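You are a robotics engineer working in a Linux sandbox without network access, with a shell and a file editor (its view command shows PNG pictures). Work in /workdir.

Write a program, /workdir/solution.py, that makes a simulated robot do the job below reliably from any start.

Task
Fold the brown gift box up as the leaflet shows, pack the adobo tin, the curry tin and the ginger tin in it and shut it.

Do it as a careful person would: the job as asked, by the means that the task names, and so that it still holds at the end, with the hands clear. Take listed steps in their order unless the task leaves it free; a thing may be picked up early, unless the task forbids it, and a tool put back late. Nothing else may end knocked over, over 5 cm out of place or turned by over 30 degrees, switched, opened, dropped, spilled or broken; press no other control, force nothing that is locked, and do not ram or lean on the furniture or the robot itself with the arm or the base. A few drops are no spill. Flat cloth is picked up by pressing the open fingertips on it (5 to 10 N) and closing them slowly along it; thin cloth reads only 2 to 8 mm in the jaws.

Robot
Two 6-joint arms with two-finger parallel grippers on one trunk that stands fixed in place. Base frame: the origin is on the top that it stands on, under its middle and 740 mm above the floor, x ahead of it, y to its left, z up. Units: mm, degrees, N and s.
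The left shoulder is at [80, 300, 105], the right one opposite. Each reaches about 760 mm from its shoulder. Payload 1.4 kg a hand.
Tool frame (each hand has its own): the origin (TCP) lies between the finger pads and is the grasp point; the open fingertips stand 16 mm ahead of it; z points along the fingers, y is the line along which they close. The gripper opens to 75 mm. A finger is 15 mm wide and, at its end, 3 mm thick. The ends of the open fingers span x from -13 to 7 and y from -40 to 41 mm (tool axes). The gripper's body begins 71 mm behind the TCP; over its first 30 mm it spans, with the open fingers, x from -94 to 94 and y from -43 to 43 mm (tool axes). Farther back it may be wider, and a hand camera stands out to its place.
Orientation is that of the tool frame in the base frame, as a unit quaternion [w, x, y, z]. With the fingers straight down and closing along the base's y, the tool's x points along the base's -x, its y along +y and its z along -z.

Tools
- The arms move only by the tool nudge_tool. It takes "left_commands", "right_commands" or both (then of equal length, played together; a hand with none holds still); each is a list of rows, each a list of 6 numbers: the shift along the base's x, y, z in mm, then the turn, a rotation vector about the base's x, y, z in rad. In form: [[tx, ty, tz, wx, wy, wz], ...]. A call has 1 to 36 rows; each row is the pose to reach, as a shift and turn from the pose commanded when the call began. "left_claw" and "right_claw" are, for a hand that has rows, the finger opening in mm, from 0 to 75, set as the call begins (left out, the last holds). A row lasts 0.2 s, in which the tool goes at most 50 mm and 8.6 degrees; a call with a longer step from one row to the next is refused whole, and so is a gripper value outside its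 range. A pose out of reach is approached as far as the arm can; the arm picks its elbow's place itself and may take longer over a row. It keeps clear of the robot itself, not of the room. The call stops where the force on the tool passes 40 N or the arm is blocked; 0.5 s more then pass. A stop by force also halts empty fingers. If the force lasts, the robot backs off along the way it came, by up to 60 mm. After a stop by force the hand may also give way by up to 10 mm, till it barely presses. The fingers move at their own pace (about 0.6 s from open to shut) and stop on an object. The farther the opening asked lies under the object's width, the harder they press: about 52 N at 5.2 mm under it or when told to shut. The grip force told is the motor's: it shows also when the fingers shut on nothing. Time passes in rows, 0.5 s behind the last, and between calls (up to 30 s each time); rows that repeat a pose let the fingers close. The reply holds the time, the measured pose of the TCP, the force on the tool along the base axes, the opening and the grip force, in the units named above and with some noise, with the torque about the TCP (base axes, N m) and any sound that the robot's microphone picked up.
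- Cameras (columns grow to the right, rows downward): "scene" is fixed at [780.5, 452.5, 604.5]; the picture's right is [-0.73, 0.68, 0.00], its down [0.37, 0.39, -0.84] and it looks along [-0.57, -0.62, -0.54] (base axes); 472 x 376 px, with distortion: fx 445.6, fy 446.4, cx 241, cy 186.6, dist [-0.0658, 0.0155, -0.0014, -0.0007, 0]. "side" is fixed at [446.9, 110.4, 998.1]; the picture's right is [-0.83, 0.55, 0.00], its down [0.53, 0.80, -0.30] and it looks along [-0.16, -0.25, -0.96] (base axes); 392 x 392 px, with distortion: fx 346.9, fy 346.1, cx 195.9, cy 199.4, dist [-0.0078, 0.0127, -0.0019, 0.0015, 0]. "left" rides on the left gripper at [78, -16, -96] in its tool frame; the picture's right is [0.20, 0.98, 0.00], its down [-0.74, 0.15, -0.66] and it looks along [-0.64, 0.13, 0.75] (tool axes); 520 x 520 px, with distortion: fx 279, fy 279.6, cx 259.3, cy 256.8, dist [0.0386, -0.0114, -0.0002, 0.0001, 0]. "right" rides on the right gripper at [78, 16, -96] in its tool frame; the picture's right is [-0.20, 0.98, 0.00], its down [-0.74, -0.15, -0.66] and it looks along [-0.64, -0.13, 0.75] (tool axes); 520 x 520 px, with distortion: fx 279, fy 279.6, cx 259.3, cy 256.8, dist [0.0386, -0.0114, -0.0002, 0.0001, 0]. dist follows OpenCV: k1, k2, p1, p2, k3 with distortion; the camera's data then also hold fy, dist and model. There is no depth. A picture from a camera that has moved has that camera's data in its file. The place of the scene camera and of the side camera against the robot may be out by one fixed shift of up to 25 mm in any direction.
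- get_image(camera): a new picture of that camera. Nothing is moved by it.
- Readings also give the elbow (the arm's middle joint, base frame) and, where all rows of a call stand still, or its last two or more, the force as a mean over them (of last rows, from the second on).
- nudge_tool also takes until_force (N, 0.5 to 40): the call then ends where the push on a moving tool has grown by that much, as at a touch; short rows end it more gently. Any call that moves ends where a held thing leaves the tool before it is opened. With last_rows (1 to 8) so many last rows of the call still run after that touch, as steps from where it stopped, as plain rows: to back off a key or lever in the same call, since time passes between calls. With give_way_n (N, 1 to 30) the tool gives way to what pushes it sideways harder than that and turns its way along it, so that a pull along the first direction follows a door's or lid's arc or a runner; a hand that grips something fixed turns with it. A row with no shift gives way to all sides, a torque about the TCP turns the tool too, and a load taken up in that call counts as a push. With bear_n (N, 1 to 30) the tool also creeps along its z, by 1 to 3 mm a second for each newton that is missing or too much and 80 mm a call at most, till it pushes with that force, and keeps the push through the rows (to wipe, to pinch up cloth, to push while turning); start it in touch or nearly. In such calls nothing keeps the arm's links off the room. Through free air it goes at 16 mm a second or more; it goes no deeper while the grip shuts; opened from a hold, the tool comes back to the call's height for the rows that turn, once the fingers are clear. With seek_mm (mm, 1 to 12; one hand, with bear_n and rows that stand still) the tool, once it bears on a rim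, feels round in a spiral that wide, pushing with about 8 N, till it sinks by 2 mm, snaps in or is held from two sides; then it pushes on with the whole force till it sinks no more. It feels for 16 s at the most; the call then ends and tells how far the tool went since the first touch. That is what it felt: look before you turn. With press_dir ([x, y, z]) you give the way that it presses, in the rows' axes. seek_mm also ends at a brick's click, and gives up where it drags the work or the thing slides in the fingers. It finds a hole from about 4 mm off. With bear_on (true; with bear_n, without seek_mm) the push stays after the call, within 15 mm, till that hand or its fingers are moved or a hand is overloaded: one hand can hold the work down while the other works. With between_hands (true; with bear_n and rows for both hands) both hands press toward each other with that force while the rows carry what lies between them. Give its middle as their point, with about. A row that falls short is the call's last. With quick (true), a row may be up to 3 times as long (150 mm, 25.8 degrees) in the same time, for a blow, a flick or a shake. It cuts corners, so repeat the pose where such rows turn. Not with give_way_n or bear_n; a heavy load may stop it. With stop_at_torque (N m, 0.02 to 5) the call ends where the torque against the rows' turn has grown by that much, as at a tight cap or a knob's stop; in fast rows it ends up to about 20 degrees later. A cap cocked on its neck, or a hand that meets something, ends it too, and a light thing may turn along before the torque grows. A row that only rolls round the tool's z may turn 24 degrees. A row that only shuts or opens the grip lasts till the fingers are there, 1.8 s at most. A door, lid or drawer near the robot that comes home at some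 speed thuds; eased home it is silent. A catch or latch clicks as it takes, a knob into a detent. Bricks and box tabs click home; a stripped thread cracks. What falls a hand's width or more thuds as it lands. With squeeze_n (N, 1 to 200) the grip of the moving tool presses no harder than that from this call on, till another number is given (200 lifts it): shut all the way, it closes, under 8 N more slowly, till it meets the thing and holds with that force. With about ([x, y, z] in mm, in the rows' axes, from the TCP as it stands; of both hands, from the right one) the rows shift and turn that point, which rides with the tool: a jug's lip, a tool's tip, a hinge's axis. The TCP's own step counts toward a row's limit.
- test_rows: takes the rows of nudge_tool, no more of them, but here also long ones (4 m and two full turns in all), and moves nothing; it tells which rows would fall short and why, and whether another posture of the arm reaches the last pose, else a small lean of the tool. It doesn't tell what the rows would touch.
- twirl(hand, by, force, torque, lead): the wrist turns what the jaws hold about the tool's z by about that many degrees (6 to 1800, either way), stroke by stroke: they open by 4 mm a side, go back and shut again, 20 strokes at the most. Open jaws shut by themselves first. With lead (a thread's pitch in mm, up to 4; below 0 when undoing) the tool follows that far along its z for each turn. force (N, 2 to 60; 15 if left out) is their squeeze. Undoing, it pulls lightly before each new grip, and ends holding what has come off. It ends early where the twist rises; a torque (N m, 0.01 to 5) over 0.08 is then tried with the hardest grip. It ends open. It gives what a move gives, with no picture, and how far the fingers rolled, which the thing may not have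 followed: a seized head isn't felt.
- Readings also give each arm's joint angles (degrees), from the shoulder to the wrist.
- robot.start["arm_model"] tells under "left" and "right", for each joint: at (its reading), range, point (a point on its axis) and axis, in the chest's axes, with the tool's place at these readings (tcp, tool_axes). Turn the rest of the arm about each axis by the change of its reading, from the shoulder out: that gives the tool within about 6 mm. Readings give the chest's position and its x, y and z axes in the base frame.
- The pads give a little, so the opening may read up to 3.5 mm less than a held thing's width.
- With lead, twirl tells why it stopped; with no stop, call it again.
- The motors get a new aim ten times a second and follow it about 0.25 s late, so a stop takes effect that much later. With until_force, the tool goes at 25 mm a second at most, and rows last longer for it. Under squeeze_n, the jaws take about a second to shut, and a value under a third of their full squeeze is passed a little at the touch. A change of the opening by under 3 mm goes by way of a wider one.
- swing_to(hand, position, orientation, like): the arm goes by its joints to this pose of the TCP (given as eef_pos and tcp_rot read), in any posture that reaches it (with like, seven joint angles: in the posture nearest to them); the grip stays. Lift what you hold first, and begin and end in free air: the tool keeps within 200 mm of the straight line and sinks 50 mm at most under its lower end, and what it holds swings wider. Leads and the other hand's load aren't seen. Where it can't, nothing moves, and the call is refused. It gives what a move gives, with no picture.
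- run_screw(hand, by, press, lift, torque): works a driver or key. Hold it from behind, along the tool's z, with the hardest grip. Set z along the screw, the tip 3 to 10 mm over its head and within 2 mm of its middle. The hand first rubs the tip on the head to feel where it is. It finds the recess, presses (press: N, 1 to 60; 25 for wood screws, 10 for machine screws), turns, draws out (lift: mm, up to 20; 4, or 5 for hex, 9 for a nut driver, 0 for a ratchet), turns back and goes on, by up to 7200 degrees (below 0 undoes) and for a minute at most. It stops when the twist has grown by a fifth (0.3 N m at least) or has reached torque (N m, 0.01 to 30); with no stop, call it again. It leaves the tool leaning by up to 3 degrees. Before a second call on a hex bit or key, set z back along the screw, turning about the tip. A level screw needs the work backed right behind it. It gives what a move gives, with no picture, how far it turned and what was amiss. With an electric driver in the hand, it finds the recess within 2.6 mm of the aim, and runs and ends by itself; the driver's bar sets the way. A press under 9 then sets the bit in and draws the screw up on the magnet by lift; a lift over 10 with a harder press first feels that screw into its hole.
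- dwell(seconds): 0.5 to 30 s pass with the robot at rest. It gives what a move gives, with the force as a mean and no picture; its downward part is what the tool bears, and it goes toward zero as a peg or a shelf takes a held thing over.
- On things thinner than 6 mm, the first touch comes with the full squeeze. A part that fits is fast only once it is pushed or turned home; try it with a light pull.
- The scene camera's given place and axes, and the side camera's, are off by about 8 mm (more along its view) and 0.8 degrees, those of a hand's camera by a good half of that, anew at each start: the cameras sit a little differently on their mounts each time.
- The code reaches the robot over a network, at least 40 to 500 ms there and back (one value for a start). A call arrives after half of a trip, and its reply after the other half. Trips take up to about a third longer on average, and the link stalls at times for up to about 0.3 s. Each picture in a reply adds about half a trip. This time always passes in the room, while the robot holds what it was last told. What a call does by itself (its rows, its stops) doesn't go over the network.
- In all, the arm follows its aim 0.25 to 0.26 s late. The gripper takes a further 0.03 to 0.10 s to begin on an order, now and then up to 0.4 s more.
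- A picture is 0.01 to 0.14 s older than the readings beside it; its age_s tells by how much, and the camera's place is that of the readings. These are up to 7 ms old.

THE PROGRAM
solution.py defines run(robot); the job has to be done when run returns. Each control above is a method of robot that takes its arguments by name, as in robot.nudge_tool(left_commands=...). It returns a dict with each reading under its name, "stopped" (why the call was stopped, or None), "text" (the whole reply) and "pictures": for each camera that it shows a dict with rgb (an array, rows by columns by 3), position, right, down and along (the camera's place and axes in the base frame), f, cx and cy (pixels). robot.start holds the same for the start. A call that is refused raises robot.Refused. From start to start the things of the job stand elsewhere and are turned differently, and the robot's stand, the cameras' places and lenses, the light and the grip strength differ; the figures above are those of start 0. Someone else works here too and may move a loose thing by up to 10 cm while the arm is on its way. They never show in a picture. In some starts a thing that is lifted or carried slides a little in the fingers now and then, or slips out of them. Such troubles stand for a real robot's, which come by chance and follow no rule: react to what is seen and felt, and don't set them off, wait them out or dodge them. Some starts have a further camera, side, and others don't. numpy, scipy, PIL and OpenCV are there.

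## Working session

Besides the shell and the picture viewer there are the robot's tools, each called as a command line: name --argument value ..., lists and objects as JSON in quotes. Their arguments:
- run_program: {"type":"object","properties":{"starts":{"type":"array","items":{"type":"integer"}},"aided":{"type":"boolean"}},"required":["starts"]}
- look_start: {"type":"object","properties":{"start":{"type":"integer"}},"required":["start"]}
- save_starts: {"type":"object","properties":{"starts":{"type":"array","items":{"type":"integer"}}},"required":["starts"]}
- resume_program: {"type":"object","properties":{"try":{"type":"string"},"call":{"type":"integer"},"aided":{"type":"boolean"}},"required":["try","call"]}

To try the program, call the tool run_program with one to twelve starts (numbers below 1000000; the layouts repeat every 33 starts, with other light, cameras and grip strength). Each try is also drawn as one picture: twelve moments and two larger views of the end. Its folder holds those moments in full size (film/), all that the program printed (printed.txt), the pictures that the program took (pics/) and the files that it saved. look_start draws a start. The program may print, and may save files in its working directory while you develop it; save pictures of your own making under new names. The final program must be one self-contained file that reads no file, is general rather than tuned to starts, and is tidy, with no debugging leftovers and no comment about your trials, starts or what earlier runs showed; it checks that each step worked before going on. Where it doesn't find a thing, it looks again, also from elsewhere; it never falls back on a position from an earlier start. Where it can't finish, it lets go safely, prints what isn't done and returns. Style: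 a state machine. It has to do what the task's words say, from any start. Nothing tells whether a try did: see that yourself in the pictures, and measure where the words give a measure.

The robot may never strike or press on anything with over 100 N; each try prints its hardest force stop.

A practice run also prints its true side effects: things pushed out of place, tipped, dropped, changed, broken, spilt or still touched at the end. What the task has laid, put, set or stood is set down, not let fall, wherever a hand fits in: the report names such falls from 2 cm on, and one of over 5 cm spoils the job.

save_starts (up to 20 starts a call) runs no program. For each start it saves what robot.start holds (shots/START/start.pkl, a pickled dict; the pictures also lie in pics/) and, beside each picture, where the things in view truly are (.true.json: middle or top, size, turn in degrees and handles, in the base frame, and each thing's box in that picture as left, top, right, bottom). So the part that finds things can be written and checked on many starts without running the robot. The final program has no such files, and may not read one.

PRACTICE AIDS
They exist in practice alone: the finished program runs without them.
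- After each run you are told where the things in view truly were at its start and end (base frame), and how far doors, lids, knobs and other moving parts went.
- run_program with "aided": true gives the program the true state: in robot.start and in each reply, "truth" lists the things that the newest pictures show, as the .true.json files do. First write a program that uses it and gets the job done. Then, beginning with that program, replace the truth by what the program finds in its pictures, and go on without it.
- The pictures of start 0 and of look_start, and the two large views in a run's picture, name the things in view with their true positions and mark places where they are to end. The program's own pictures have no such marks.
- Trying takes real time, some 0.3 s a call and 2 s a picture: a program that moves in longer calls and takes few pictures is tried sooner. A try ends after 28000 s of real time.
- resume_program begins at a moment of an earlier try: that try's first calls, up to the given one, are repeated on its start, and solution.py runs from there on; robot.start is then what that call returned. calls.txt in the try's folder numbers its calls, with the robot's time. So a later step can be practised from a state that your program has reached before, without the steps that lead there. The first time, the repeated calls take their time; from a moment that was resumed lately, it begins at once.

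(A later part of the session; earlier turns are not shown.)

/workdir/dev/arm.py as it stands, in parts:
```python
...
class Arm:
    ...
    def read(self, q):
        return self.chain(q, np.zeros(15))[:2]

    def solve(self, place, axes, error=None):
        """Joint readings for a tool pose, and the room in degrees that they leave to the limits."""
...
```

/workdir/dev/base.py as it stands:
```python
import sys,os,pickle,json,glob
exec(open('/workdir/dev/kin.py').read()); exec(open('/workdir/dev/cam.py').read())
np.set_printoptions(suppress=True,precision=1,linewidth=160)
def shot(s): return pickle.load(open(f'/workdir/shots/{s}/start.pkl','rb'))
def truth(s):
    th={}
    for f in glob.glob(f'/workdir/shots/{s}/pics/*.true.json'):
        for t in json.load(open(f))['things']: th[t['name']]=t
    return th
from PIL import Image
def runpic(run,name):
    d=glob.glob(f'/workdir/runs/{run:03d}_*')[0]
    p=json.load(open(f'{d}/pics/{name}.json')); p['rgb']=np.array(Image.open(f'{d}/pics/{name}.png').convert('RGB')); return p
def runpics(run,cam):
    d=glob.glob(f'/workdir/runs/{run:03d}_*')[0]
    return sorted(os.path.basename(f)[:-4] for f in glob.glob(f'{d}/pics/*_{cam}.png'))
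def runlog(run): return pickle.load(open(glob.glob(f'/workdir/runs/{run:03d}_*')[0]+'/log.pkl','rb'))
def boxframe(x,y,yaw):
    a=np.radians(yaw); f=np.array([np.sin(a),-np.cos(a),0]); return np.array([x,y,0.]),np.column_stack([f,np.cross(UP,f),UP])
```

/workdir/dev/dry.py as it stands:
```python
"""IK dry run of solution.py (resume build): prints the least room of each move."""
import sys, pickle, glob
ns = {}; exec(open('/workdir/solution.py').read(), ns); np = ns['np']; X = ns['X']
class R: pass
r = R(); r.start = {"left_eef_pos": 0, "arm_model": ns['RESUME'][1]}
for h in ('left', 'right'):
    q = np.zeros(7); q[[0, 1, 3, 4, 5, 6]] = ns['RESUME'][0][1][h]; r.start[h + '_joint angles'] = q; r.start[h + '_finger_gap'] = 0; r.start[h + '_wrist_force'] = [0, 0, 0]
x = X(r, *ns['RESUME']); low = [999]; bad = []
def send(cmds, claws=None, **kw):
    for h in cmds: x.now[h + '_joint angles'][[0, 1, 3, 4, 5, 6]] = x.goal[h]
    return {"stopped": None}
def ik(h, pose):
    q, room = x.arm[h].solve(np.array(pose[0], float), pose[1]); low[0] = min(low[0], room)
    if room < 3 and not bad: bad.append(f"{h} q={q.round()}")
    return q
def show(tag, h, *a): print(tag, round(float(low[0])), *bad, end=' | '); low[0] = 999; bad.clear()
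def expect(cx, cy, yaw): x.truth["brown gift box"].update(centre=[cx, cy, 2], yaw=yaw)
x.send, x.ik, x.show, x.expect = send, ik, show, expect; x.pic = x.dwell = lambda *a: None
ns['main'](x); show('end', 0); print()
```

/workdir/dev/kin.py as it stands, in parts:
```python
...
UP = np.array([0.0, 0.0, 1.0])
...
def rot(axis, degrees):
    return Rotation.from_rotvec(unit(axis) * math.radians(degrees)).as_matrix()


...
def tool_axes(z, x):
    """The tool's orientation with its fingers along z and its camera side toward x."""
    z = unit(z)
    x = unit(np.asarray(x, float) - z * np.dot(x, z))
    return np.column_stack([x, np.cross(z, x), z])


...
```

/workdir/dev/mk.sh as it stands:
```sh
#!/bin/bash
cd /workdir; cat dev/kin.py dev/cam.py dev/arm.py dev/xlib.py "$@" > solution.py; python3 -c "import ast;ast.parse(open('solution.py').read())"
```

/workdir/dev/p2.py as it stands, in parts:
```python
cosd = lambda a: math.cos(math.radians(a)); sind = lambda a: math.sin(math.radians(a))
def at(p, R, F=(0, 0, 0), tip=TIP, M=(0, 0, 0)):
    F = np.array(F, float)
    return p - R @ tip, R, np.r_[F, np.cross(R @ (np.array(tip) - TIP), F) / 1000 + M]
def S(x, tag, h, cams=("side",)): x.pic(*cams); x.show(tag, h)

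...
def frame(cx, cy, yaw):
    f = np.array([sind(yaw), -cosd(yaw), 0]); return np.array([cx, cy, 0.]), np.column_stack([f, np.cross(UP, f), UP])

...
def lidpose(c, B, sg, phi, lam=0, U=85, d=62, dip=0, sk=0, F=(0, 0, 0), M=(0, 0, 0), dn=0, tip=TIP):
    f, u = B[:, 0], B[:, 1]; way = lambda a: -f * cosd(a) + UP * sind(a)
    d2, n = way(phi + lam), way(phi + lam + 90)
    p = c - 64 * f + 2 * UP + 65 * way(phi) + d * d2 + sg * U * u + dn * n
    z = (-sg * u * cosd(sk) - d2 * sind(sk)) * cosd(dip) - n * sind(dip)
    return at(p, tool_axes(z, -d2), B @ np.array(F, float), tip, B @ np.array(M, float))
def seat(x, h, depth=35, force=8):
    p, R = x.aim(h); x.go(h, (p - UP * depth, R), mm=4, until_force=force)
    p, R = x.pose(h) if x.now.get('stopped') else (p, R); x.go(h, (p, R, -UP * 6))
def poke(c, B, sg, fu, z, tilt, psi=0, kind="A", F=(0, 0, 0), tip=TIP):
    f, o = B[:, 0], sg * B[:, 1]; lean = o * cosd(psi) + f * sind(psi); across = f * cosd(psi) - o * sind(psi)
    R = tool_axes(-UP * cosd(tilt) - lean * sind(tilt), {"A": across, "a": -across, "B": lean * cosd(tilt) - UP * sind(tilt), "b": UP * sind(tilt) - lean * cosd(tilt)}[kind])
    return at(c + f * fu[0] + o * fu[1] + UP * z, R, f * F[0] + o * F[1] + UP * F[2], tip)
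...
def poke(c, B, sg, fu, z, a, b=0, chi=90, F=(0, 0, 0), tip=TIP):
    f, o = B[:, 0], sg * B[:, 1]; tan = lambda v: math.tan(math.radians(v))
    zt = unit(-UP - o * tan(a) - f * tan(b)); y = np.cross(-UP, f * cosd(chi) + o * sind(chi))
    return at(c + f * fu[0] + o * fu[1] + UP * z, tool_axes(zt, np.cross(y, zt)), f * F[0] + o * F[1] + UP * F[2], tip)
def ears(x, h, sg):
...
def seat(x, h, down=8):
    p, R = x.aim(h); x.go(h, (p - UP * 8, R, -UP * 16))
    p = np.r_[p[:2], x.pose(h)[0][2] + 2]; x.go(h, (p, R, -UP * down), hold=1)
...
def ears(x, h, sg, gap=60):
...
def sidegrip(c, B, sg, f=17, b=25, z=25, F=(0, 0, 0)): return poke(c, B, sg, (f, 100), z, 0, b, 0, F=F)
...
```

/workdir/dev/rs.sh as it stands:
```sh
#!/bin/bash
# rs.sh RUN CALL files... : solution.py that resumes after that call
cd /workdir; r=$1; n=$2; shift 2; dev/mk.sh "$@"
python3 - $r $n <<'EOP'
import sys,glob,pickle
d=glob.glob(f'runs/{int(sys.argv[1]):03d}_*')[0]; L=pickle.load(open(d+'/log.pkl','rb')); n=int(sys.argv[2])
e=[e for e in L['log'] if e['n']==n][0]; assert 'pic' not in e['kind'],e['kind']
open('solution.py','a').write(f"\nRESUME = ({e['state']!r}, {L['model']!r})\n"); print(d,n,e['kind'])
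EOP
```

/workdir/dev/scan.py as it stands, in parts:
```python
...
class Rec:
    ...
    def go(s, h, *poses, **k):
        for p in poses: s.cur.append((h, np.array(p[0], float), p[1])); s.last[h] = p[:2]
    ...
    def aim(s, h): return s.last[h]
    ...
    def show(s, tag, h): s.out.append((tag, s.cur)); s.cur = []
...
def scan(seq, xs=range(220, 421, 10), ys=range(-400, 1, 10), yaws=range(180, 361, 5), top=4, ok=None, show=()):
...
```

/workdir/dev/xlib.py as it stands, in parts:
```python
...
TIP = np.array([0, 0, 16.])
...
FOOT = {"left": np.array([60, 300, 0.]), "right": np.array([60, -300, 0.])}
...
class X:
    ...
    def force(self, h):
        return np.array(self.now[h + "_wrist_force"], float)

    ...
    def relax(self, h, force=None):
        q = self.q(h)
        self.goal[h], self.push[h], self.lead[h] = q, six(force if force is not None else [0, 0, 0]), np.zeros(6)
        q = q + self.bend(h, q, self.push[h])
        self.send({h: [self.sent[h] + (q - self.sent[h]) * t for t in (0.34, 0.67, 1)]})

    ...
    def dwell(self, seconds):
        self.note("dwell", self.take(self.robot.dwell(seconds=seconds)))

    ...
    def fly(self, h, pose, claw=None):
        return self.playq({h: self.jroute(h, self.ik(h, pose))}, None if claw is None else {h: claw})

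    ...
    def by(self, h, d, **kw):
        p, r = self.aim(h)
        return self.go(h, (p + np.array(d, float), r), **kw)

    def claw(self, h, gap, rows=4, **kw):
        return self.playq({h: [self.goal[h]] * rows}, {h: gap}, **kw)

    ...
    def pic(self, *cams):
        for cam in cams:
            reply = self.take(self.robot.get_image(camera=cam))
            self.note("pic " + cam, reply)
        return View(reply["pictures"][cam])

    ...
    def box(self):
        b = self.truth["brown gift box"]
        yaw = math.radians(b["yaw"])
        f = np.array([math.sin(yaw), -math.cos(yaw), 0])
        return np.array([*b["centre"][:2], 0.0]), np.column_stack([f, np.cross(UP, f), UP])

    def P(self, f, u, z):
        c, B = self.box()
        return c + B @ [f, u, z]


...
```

```bash
cd /workdir
cat >> dev/p2.py <<'EOF'
def click(x, h, sg, b=20):
    c, B = x.box(); K = lambda *a, **k: poke(c, B, sg, *a, chi=0, **k)
    x.go(h, K((15, 100), 90, 15, b + 5)); x.go(h, K((5, 82), 80, 45, b), claw=0)
    x.go(h, K((0, 82), 55, 45, b), K((0, 82), 50, 45, b, F=(0, 0, -13)), mm=6, hold=3); S(x, "click", h)
    x.go(h, K((0, 82), 55, 45, b), K((10, 120), 120, 40, b))
def lidgrip(x, g, sg, sk=20, d=70):
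    c, B = x.box(); L = lambda **k: lidpose(c, B, sg, 86, d=d, sk=sk, **k)
    p, R, _ = L(U=82); x.fly(g, (p - R[:, 2] * 110, R), claw=60); x.go(g, (p, R)); x.go(g, (p, R), claw=0, squeeze_n=200, hold=4); S(x, "lidgrip", g)
def flap(x, h, sg, a=25, b=42, u=45):
    c, B = x.box(); o = np.array([-64 - 190 * cosd(86), 2 + 190 * sind(86)])
    def K(phi, r, F, off=5):
        q = o + r * np.array([sind(phi - 4), cosd(phi - 4)]) + off * np.array([-cosd(phi), sind(phi)])
        return poke(c, B, sg, (q[0], u), q[1], a, b, 0, F=(F * cosd(phi), 0, -F * sind(phi)))
    x.fly(h, K(0, 85, 0, 35)[:2], claw=0); x.go(h, K(0, 42, 0, 35))
    x.go(h, K(20, 42, 1.5, 12), K(45, 42, 2.5), K(70, 42, 3), K(90, 42, 3), mm=10); S(x, "flap90", h, ("side", "scene", h))
    x.go(h, K(115, 42, 3.5), K(140, 42, 4), K(160, 42, 4.5), K(178, 42, 6), mm=10); S(x, "flap180", h, ("side", "scene", h))
    x.dwell(25); x.go(h, K(150, 44, 2), K(120, 46, 1), K(95, 48, 0), K(80, 60, 0, 20)); S(x, "flap off", h)
def wing(x, h, sg, a=65, z=108, b0=0, b1=45, top=152):
    c, B = x.box()
    def K(e, r, F, off=5):
        t = min(1, e / 140)
        return poke(c, B, sg, (-71 + r * sind(e) - off * cosd(e), 92 + r * cosd(e) + off * sind(e)), z, a, b0 + (b1 - b0) * t, -15 * t, F=(F * cosd(e), -F * sind(e), 0))
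    x.fly(h, K(0, 100, 0, 35)[:2], claw=0); x.go(h, K(0, 36, 0, 35))
    x.go(h, K(0, 36, .5), K(30, 36, 1.5), K(60, 36, 2), K(90, 36, 2.2), mm=10); S(x, "wing90", h, ("side", "scene", h))
    x.go(h, K(120, 36, 2.5), K(top, 36, 3), mm=10); S(x, "wing150", h, ("side", "scene", h))
    x.dwell(25); x.go(h, K(120, 38, 1), K(85, 40, 0), K(70, 50, 0, 40)); S(x, "wing off", h)
def shut(x, h, g, sg, a=50, u=30):
    c, B = x.box()
    def K(lam, F=0, down=0, off=8, d=100):
        return poke(c, B, sg, (-66 + d * sind(lam) - off * cosd(lam), u), 67 + d * cosd(lam) + off * sind(lam), a - lam / 6, 0, 0, F=(F * cosd(lam), 0, -F * sind(lam) - down))
    p, R, _ = K(-4, off=40); x.fly(h, (p - R[:, 2] * 110, R), claw=0); x.go(h, (p, R))
    x.go(h, K(0, .5), K(15, 1), K(30, 1.5), K(45, 1.5, 1), mm=10); S(x, "lid45", h, ("side", "scene", h))
    x.relax(g); x.claw(g, 20); p, R = x.aim(g); x.go(g, (p - R[:, 2] * 90, R))
    x.go(h, K(60, 1.5, 1.5, 4), K(70, 1, 2, 3), mm=8); S(x, "lid70", h, ("side", "scene", h))
    x.go(h, K(90, 0, 4, 2), K(92, 0, 12, 2), mm=8); S(x, "lid90", h, ("side", "scene", h))
    x.go(h, K(90, off=5), K(90, off=70)); S(x, "shut", h, ("side", "scene", h))
EOF
cat > tmp/s9.py <<'EOF'
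exec(open('/workdir/dev/scan.py').read())
def hold(x, g, sg):
    c, B = x.box(); p, R, _ = sidegrip(c, B, sg, 38, 42, 42); x.go(g, (p - R[:, 2] * 60, R), (p, R)); x.show('hold', g)
kw = dict(xs=range(280, 391, 10), ys=range(-300, -149, 10), yaws=range(200, 330, 5), top=2)
for sk in (20, 45):
  print('F lid grip', sk); scan(lambda x: (lidgrip(x, 'left', -1, sk), flap(x, 'right', 1), wing(x, 'right', 1, b0=15)), **kw)
  print('N lid grip', sk); scan(lambda x: (lidgrip(x, 'right', 1, sk), flap(x, 'left', -1, 45, 35), wing(x, 'left', -1)), **kw)
print('N holds'); scan(lambda x: (hold(x, 'right', 1), wing(x, 'left', -1), shut(x, 'left', 'right', -1)), **kw)
print('F holds'); scan(lambda x: (hold(x, 'left', -1), wing(x, 'right', 1, b0=15), shut(x, 'right', 'left', 1)), **kw)
EOF
time python3 tmp/s9.py
```

```text
F lid grip 20
[ 280 -150  250] -2 lidgrip:-2 wing90:-2 wing150:3 wing off:2
[ 290 -160  250] -3 lidgrip:-4 wing90:-4 wing150:10 wing off:9
N lid grip 20
[ 290 -150  255] -33 lidgrip:-34 flap90:-31
[ 290 -150  260] -36 lidgrip:-37 flap90:-11
F lid grip 45
[ 290 -150  260] -9 lidgrip:-6 wing90:-9 wing off:10
[ 280 -160  260] -11 lidgrip:-1 wing90:-12 wing off:5
N lid grip 45
[ 280 -150  255] -22 lidgrip:-22 flap90:-23
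[ 280 -150  260] -24 lidgrip:-24 flap90:-3
N holds
[ 390 -190  295] 38 hold:40 wing90:42 wing150:45 wing off:38 lid45:41 lid70:39 lid90:39 shut:39
[ 380 -200  295] 37 hold:38 wing90:41 wing150:45 wing off:38 lid45:40 lid70:38 lid90:37 shut:37
F holds
[ 390 -150  230] 14 wing90:19 wing150:19 wing off:14 lid45:14
[ 390 -190  225] 11 wing90:15 wing150:17 wing off:12 lid45:11
real	0m0.778s
user	0m0.844s
sys	0m0.059s
```

```bash
cd /workdir; cat > tmp/lay.py <<'EOF'
exec(open('/workdir/dev/base.py').read())
for s in range(33):
    t=truth(s); b=t.get('brown gift box'); o=f"{s:2d} box {b['centre'][0]:.0f},{b['centre'][1]:.0f} y{b['yaw']:.0f}" if b else f"{s} nobox"
    for n in ('white tin board','adobo tin','curry tin','ginger tin'):
        if n in t: o+=f" | {n[0]} {t[n]['centre'][0]:.0f},{t[n]['centre'][1]:.0f}"+(f" y{t[n]['yaw']:.0f}" if n[0]=='w' else '')
    print(o, '' if 'side' in shot(s)['pictures'] else 'NOSIDE', [k for k in t if 'gift' not in k and 'tin' not in k])
EOF
python3 tmp/lay.py
```

```text
 0 box 286,-243 y59 | w 276,170 y49 | a 342,112 | c 276,170 | g 209,227  []
 1 box 246,-264 y110 | w 229,114 y130 | a 297,170 | c 229,114 | g 161,58  []
 2 box 234,-229 y122 | w 196,150 y-80 | a 109,135 | c 196,150 | g 283,165  []
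 3 box 278,-218 y81 | w 216,120 y-76 | a 130,99 | c 216,120 | g 301,141  []
 4 box 281,-108 y61 | w 235,278 y8 | a 248,191 | c 235,278 | g 222,365  []
 5 box 264,146 y64 | a 369,609 | c 285,635 | g 201,661  []
 6 box 292,-232 y83 | w 263,179 y-124 | a 190,228 | c 263,179 | g 336,130  []
 7 box 250,-202 y107 | w 167,100 y89 | a 255,99 | c 167,100 | g 79,101  []
 8 box 268,-195 y106 | w 225,160 y-94 | a 137,166 | c 225,160 | g 313,154  []
 9 box 244,203 y123 | w 207,524 y-140 | a 150,591 | c 207,524 | g 264,457  []
10 box 271,-209 y76 | w 259,224 y-175 | a 252,312 | c 259,224 | g 266,137  []
11 box 300,-229 y102 | w 240,115 y-68 | a 159,82 | c 240,115 | g 322,149  []
12 box 339,216 y98 | a 7,468 | c 95,475 | g 183,483  []
13 box 227,-177 y102 | w 248,159 y-148 | a 202,234 | c 248,159 | g 294,84  []
14 box 340,182 y88 | a 51,529 | c 130,569 | g 208,609  []
15 box 215,-47 y18 | w 358,279 y80 | a 445,263 | c 358,279 | g 272,295  []
16 box 340,205 y67 | a 162,615 | c 244,583 | g 325,550  []
17 box 271,-230 y127 | w 295,161 y-169 | a 278,247 | c 295,161 | g 311,74  []
18 box 239,163 y105 | a 222,677 | c 192,594 | g 162,511  []
19 box 288,-154 y107 | w 290,192 y77 | a 376,172 | c 290,192 | g 205,212  []
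20 box 272,214 y88 | a 35,598 | c 119,625 | g 202,651  []
21 box 260,-312 y117 | w 198,120 y129 | a 267,176 | c 198,120 | g 130,65  []
22 box 230,-318 y101 | w 228,104 y50 | a 296,48 | c 228,104 | g 161,161  []
23 box 294,-226 y107 | w 225,164 y-101 | a 139,182 | c 225,164 | g 311,147  []
24 box 325,6 y112 | w 234,385 y29 | a 277,308 | c 234,385 | g 192,462  []
25 box 281,190 y71 | a 116,598 | c 201,623 | g 285,648  []
26 box 300,-200 y79 | w 251,195 y-84 | a 164,186 | c 251,195 | g 339,204  []
27 box 265,-307 y125 | w 297,72 y119 | a 375,114 | c 297,72 | g 220,30  []
28 box 230,190 y123 | a 67,594 | c 148,627 | g 230,661  []
29 box 244,182 y64 | a 124,584 | c 193,639 | g 263,693  []
30 box 260,-222 y112 | w 220,94 y65 | a 300,56 | c 220,94 | g 141,132  []
31 box 242,239 y79 | a 69,613 | c 156,624 | g 244,635  []
32 box 248,128 y73 | a 366,592 | c 289,635 | g 213,679  []
```

```bash
cd /workdir; cat tmp/top.py | head -30; python3 tmp/top.py
```

```text
exec(open('/workdir/dev/base.py').read())
import cv2
xs=np.arange(650,-150,-5.); ys=np.arange(800,-800,-5.)
X,Y=np.meshgrid(xs,ys,indexing='ij'); P=np.stack([X,Y,0*X],-1)
tiles=[]
for s in range(33):
    st=shot(s); out=np.zeros(X.shape+(3,),np.uint8)
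    for cam in ('scene','side'):
        if cam not in st['pictures']: continue
        v=View(st['pictures'][cam]); q=v.project(P).astype(np.float32); h,w=v.rgb.shape[:2]
        m=(q[...,0]>0)&(q[...,0]<w-1)&(q[...,1]>0)&(q[...,1]<h-1)&((P-v.place)@v.axes[:,2]>50)
        out[m]=cv2.remap(v.rgb,q[...,0],q[...,1],cv2.INTER_LINEAR)[m]
    px=lambda x,y:(int((800-y)/5),int((650-x)/5))
    cv2.rectangle(out,px(450,-40),px(120,-540),(0,255,0),1); cv2.putText(out,str(s),(3,14),0,.5,(255,0,0),2)
    tiles.append(out)
tiles+=[tiles[0]*0]*2
Image.fromarray(np.vstack([np.hstack(tiles[i:i+5]) for i in range(0,35,5)])).save('/workdir/tmp/b.png')
```

View /workdir/tmp/b.png

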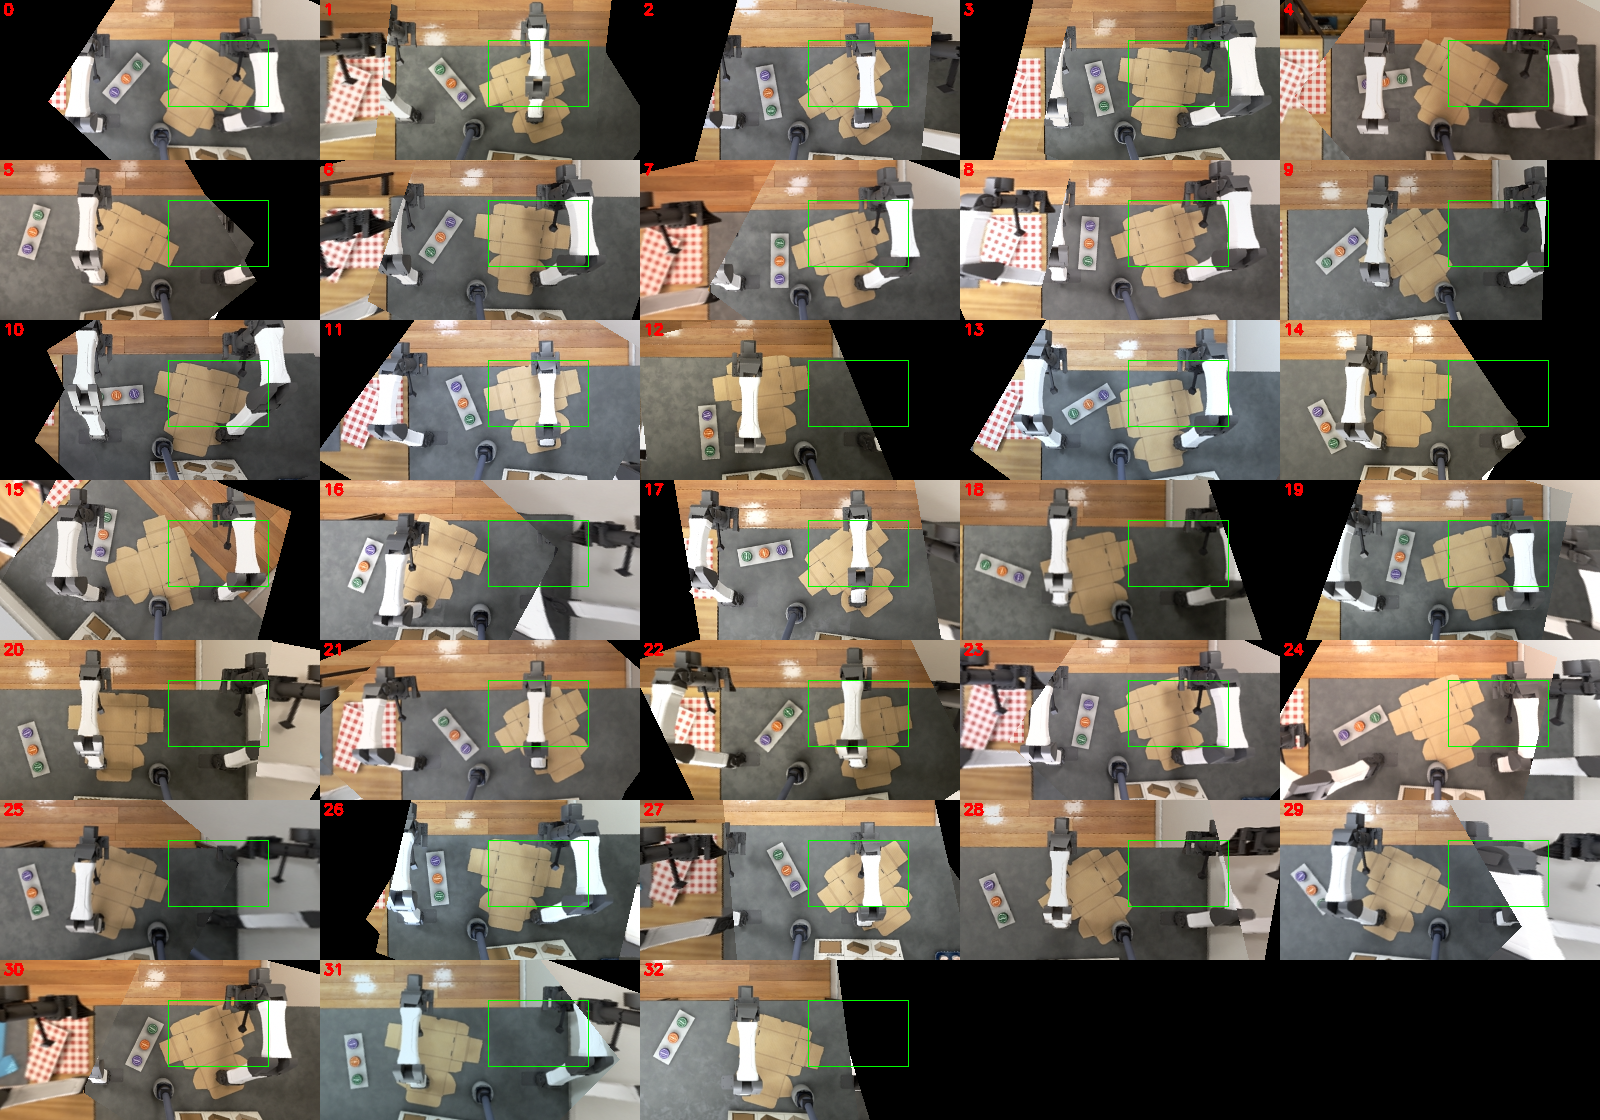

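```bash
cd /workdir; cat >> dev/p2.py <<'EOF'
def tin(x, h, name, fu, sg, t):
    c, B = x.box(); tip = (0, 0, 8); P = np.array(x.truth[name]["centre"]); P[2] += 2
    put = lambda z, a=t, F=(0, 0, 0): poke(c, B, sg, fu, z, a, 0, 90, F=F, tip=tip)
    R0 = put(0)[1]; best = []
    for a in range(0, 360, 15):
        R = rot(UP, a) @ R0; room = min(x.arm[h].solve(P + UP * dz - R @ tip, R)[1] for dz in (0, 60))
        room = min([room] + [(np.hypot(*(P - R[:, 2] * d - o)[:2]) - 130) / 2 for d in (90, 190) for o in (FOOT[h], 0)]); best.append((room, a))
    R = rot(UP, max(best)[1]) @ R0
    x.fly(h, at(P + UP * 60, R, tip=tip)[:2], claw=75); x.go(h, at(P, R, tip=tip), mm=15); x.go(h, at(P, R, tip=tip), claw=0, squeeze_n=30, hold=6)
    f0 = x.force(h); x.go(h, at(P + UP * 70, R, tip=tip)); print(name, max(best), x.now[h + "_finger_gap"], x.force(h) - f0)
    x.fly(h, put(110, t + 12)[:2]); x.go(h, put(70), put(20), put(14, F=(0, 0, -2)), mm=12); x.relax(h); x.claw(h, 64); x.go(h, put(70), put(120, t + 12))
    x.pic("side"); print(B.T @ (np.array(x.truth[name]["centre"]) - c), x.truth[name]["tilt"])
def flap(x, h, sg, a=35, b=60, u=30):
    c, B = x.box(); o = np.array([-64 - 65 * cosd(86), 67]) + [2, 125]
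    def K(phi, r, F, tip=TIP):
        q = o + r * np.array([sind(phi), cosd(phi)]) + 3 * np.array([-cosd(phi), sind(phi)])
        return poke(c, B, sg, (q[0], u), q[1], a, b, 0, F=(F[0], 0, F[1]), tip=tip)
    E = lambda phi, F, s=18, dz=0: K(phi, 57 + dz, F, (9, 0, 16 - s))
    N = lambda phi, F: K(phi, 42, (F * cosd(phi), -F * sind(phi)))
    x.fly(h, E(-8, (0, 0), 25, 45)[:2], claw=0); x.go(h, E(-8, (0, 0), 25, 8), E(-4, (0, -2), 25), E(15, (0.5, -5), 22), mm=8); S(x, "edge", h, ("side", "scene", h))
    x.go(h, E(35, (0, -5), 20), E(55, (0, -4), 18), mm=8); S(x, "flap55", h, ("side", "scene", h))
    x.go(h, N(70, 3), N(90, 3), mm=8); S(x, "flap90", h, ("side", "scene", h))
    x.go(h, N(115, 3.5), N(140, 4), N(160, 4.5), N(178, 6), mm=10); S(x, "flap180", h, ("side", "scene", h))
    x.dwell(25); x.go(h, N(150, 2), N(120, 1), N(95, 0), K(75, 75, (0, 0))); S(x, "flap off", h)
def sidehold(x, g, sg, to=None, down=12, f=38, b=42, z=42):
    c, B = x.box(); p, R, _ = sidegrip(c, B, sg, f, b, z)
    x.fly(g, (p - R[:, 2] * 70, R), claw=45); x.go(g, (p, R)); x.go(g, (p, R), claw=0, squeeze_n=200, hold=4)
    if to: x.go(g, sidegrip(*frame(*to), sg, f, b, z + 2), mm=15); x.expect(*to)
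    seat(x, g, down); S(x, "hold", g)
def leave(x, g, d=70):
    x.relax(g); x.claw(g, 35); p, R = x.aim(g); x.go(g, (p - R[:, 2] * d, R))
def park(x, h): x.fly(h, (np.array([300, 450 if h == "left" else -450, 130]), tool_axes(-UP, [-.8, -.5 if h == "left" else .5, 0])))
EOF
cat > dev/e31.py <<'EOF'
def main(x):
    x.pic("side"); h = "right"; g = "left"
    click(x, h, 1); park(x, h)
    to = (330, -170, 265); x.go(g, sidegrip(*frame(*to), -1, z=27), mm=15); x.expect(*to); leave(x, g); x.by(g, [0, 100, 20]); S(x, "left", g)
    for name, fu, t in (("adobo tin", (12, -53), 30), ("curry tin", (-16, 0), 25), ("ginger tin", (12, 53), 16)): tin(x, g, name, fu, -1, t)
    sidehold(x, g, -1, (375, -165, 245)); flap(x, h, 1)
EOF
grep nudge runs/059_start24/calls.txt | tail -1; dev/rs.sh 59 291 dev/p2.py dev/e31.py; python3 dev/dry.py
```

```text
291 551.4 s nudge_tool
runs/059_start24 291 nudge
click 35 | left 14 | adobo tin (np.float64(25.996627630527), 165) 0 [0. 0. 0.]
[  94.5 -471.6   17. ] 0
curry tin (np.float64(21.777160084378593), 195) 0 [0. 0. 0.]
[ 144.  -544.5   17. ] 0
ginger tin (np.float64(27.352928032455836), 90) 0 [0. 0. 0.]
[ 192.6 -617.6   17. ] 0
hold -18 left q=[ 62.  66.  13.  70.  71. -29.] | edge 55 | flap55 56 | flap90 47 | flap180 39 | flap off 39 | end 999 | 
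```

```bash
cd /workdir; sed -i 's/put = lambda z, a=t, F=(0, 0, 0): poke(c, B, sg, fu, z, a, 0, 90/put = lambda z, a=t, F=(0, 0, 0): poke(c, B, sg, (fu[0], fu[1] + max(0, z - 20) * (60 - fu[1]) \/ 140), z, a, 0, 90/' dev/p2.py; sed -i 's/(12, -53), 30/(12, -53), 34/; s/(-16, 0), 25/(-16, 0), 27/; s/(12, 53), 16/(12, 53), 19/' dev/e31.py; dev/rs.sh 59 291 dev/p2.py dev/e31.py; python3 dev/dry.py | tail -1
```

```text
runs/059_start24 291 nudge
hold 19 | edge 55 | flap55 56 | flap90 47 | flap180 39 | flap off 39 | end 999 | 
```

resume_program --try "059_start24" --call 291 --aided true

```text
start 24: the program ran to its end; ended at 743 s after 75 calls; force stops 0; side effects: gift box flap is still touched; picture: runs/060_start24/film.png
truly, at the start (base frame, mm): brown gift box middle [325.0, 6.0, 2.0], turned 112.0 degrees; adobo tin middle [277.0, 308.0, 17.0], turned 20.0 degrees; brown gift box inside top [321.0, 4.0, 3.0], turned 112.0 degrees; curry tin middle [234.0, 385.0, 17.0], turned 29.0 degrees; ginger tin middle [192.0, 462.0, 17.0], turned 38.0 degrees; brown gift box left inner wall middle [401.0, -187.0, 2.0], turned to 0.0 degrees (shut 90.0, open 0.0); brown gift box left wall top middle [388.0, -154.0, 2.0], turned to 0.0 degrees (shut 90.0, open 0.0); brown gift box left outer wall middle [375.0, -121.0, 2.0], turned to 0.0 degrees (shut 90.0, open 0.0); brown gift box left back ear middle [284.0, -149.0, 2.0], turned to 0.0 degrees (shut 90.0, open 0.0); brown gift box left front ear middle [461.0, -79.0, 2.0], turned to -0.0 degrees (shut 90.0, open 0.0); white tin board middle [234.0, 385.0, 4.0], turned 29.0 degrees; brown gift box left lid wing middle [189.0, -173.0, 2.0], turned to 0.0 degrees (shut 90.0, open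 0.0); brown gift box back wall middle [235.0, -30.0, 2.0], turned to -0.0 degrees (shut 90.0, open 0.0); brown gift box front wall middle [414.0, 41.0, 2.0], turned to 0.0 degrees (shut 90.0, open 0.0); brown gift box lid middle [147.0, -65.0, 2.0], turned to -0.0 degrees (shut 90.0, open 0.0); brown gift box tuck flap middle [62.0, -99.0, 2.0], turned to -0.0 degrees (shut 90.0, open 0.0)
truly, at the end (base frame, mm): brown gift box middle [391.0, -190.0, 2.0], turned -123.0 degrees; adobo tin middle [361.0, -221.0, 12.0], turned -170.0 degrees; brown gift box inside top [394.0, -192.0, 3.0], turned -123.0 degrees; curry tin middle [405.0, -181.0, 12.0], turned 174.0 degrees; ginger tin middle [400.0, -128.0, 12.0], turned 171.0 degrees; brown gift box tuck flap middle [391.0, -190.0, 207.0], turned to 4.7 degrees (shut 90.0, open 0.0); brown gift box lid middle [423.0, -211.0, 124.0], turned to 21.8 degrees (shut 90.0, open 0.0); brown gift box left outer wall middle [447.0, -103.0, 34.0], turned to 89.6 degrees (shut 90.0, open 0.0); brown gift box front wall middle [335.0, -154.0, 34.0], turned to 85.6 degrees (shut 90.0, open 0.0); brown gift box left wall top middle [445.0, -106.0, 67.0], turned to 85.1 degrees (shut 90.0, open 0.0); brown gift box right lid wing middle [360.0, -308.0, 125.0], turned to 0.3 degrees (shut 90.0, open 0.0); brown gift box right wall top middle [337.0, -274.0, 67.0], turned to 88.0 degrees (shut 90.0, open 0.0); brown gift box left lid wing middle [486.0, -113.0, 125.0], turned to -1.2 degrees (shut 90.0, open 0.0); brown gift box right inner wall middle [339.0, -271.0, 35.0], turned to 91.3 degrees (shut 90.0, open 0.0); brown gift box back wall middle [444.0, -224.0, 34.0], turned to 91.2 degrees (shut 90.0, open 0.0); brown gift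 box right back ear middle [366.0, -293.0, 32.0], turned to 89.6 degrees (shut 90.0, open 0.0)
truly, parts that move: brown gift box left inner wall turns from 90 (shut) to 0 (open) degrees: 0 at the start, 0 to 0 on the way, 0 at the end; brown gift box left wall top turns from 90 (shut) to 0 (open) degrees: 0 at the start, 0 to 86.2 on the way, 85.1 at the end; brown gift box left outer wall turns from 90 (shut) to 0 (open) degrees: 0 at the start, 0 to 90.3 on the way, 89.6 at the end; brown gift box left back ear turns from 90 (shut) to 0 (open) degrees: 0 at the start, 0 to 0 on the way, 0 at the end; brown gift box left front ear turns from 90 (shut) to 0 (open) degrees: -0 at the start, -0 to -0 on the way, -0 at the end; brown gift box left lid wing turns from 90 (shut) to 0 (open) degrees: 0 at the start, -1.5 to 1.3 on the way, -1.2 at the end; brown gift box back wall turns from 90 (shut) to 0 (open) degrees: -0 at the start, -0 to 91.2 on the way, 91.2 at the end; brown gift box front wall turns from 90 (shut) to 0 (open) degrees: 0 at the start, 0 to 89.2 on the way, 85.6 at the end
   !! 295 ['heard: click, click']
296 click r tip=[ 2.3 79.8 54.4] err=[ 2.3 -2.2  4.4] rot=[-1. -1.  0.] gap=0 box 382,-168,2 y-115 t0 bw=85 fw=84 lbe=90 lfe=90 liw=94 llw=1 low=90 lwt=86 l=-1 rbe=90 rfe=90 riw=91 row=90 rwt=88
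304 left l tip=[  61.5 -199.2  107.4] err=[0.9 0.2 0.5] rot=[ 0. -0. -0.] gap=34 box 336,-173,2 y-95 t0 bw=85 fw=84 lbe=90 lfe=90 liw=94 llw=1 low=90 lwt=85 l=-1 rbe=90 rfe=90 riw=91 row=90 rwt=88
adobo tin (np.float64(25.590539503630588), 165) 49.8 [ 1.3 -2.3 -9. ]
[ 9.4 42.  12. ] 0
curry tin (np.float64(21.541408526195568), 195) 49.7 [  0.2   0.4 -10.9]
[-12.7  -4.1  12. ] 0
ginger tin (np.float64(27.006842118423904), 210) 49.9 [ -2.    2.4 -10.9]
[ 20.7 -59.1  21. ] 22
346 hold l tip=[ 125.9 -123.1    4.6] err=[ 47.3 -13.5 -48.2] rot=[ -4. -13.  -1.] gap=0 box 389,-193,2 y-123 t0 bw=85 fw=86 lbe=90 lfe=90 liw=94 llw=-1 low=90 lwt=85 rbe=90 rfe=90 riw=91 row=90 rwt=88
351 edge r tip=[-77.   25.  248.7] err=[0.2 2.3 3.5] rot=[-1.  1. -1.] gap=0 box 389,-193,2 y-123 t0 bw=85 fw=86 lbe=90 lfe=90 liw=94 llw=-1 low=90 lwt=85 l=6 rbe=90 rfe=90 riw=91 row=90 rwt=88 tf=1
355 flap55 r tip=[-45.8  24.9 245.7] err=[-5.   0.9 19.2] rot=[-3.  3. -2.] gap=0 box 389,-193,2 y-123 t0 bw=86 fw=86 lbe=90 lfe=90 liw=94 llw=-1 low=90 lwt=85 l=14 rbe=90 rfe=90 riw=91 row=90 rwt=88 tf=5
359 flap90 r tip=[-34.3  24.8 240.8] err=[-10.7  -5.7  45.8] rot=[-8.  6. -2.] gap=0 box 390,-193,2 y-123 t0 bw=86 fw=86 lbe=90 lfe=90 liw=94 llw=-1 low=90 lwt=85 l=17 rbe=90 rfe=90 riw=91 row=90 rwt=88 tf=6
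363 flap180 r tip=[-102.    26.1  246.5] err=[-40.2  -5.3  96.4] rot=[-13.  15.  -7.] gap=0 box 390,-192,4 y-123 t2 bw=86 fw=86 lbe=90 lfe=90 liw=94 llw=-1 low=90 lwt=85 l=1 rbe=90 rfe=90 riw=91 row=90 rwt=88 tf=-1
366 flap off r tip=[ -0.6  26.  233.8] err=[-5.8 -7.6 19.5] rot=[-5.  3. -1.] gap=0 box 391,-190,2 y-123 t0 bw=91 fw=86 lbe=90 lfe=90 liw=94 llw=-1 low=90 lwt=85 l=22 rbe=90 rfe=90 riw=91 row=90 rwt=88 tf=5
```

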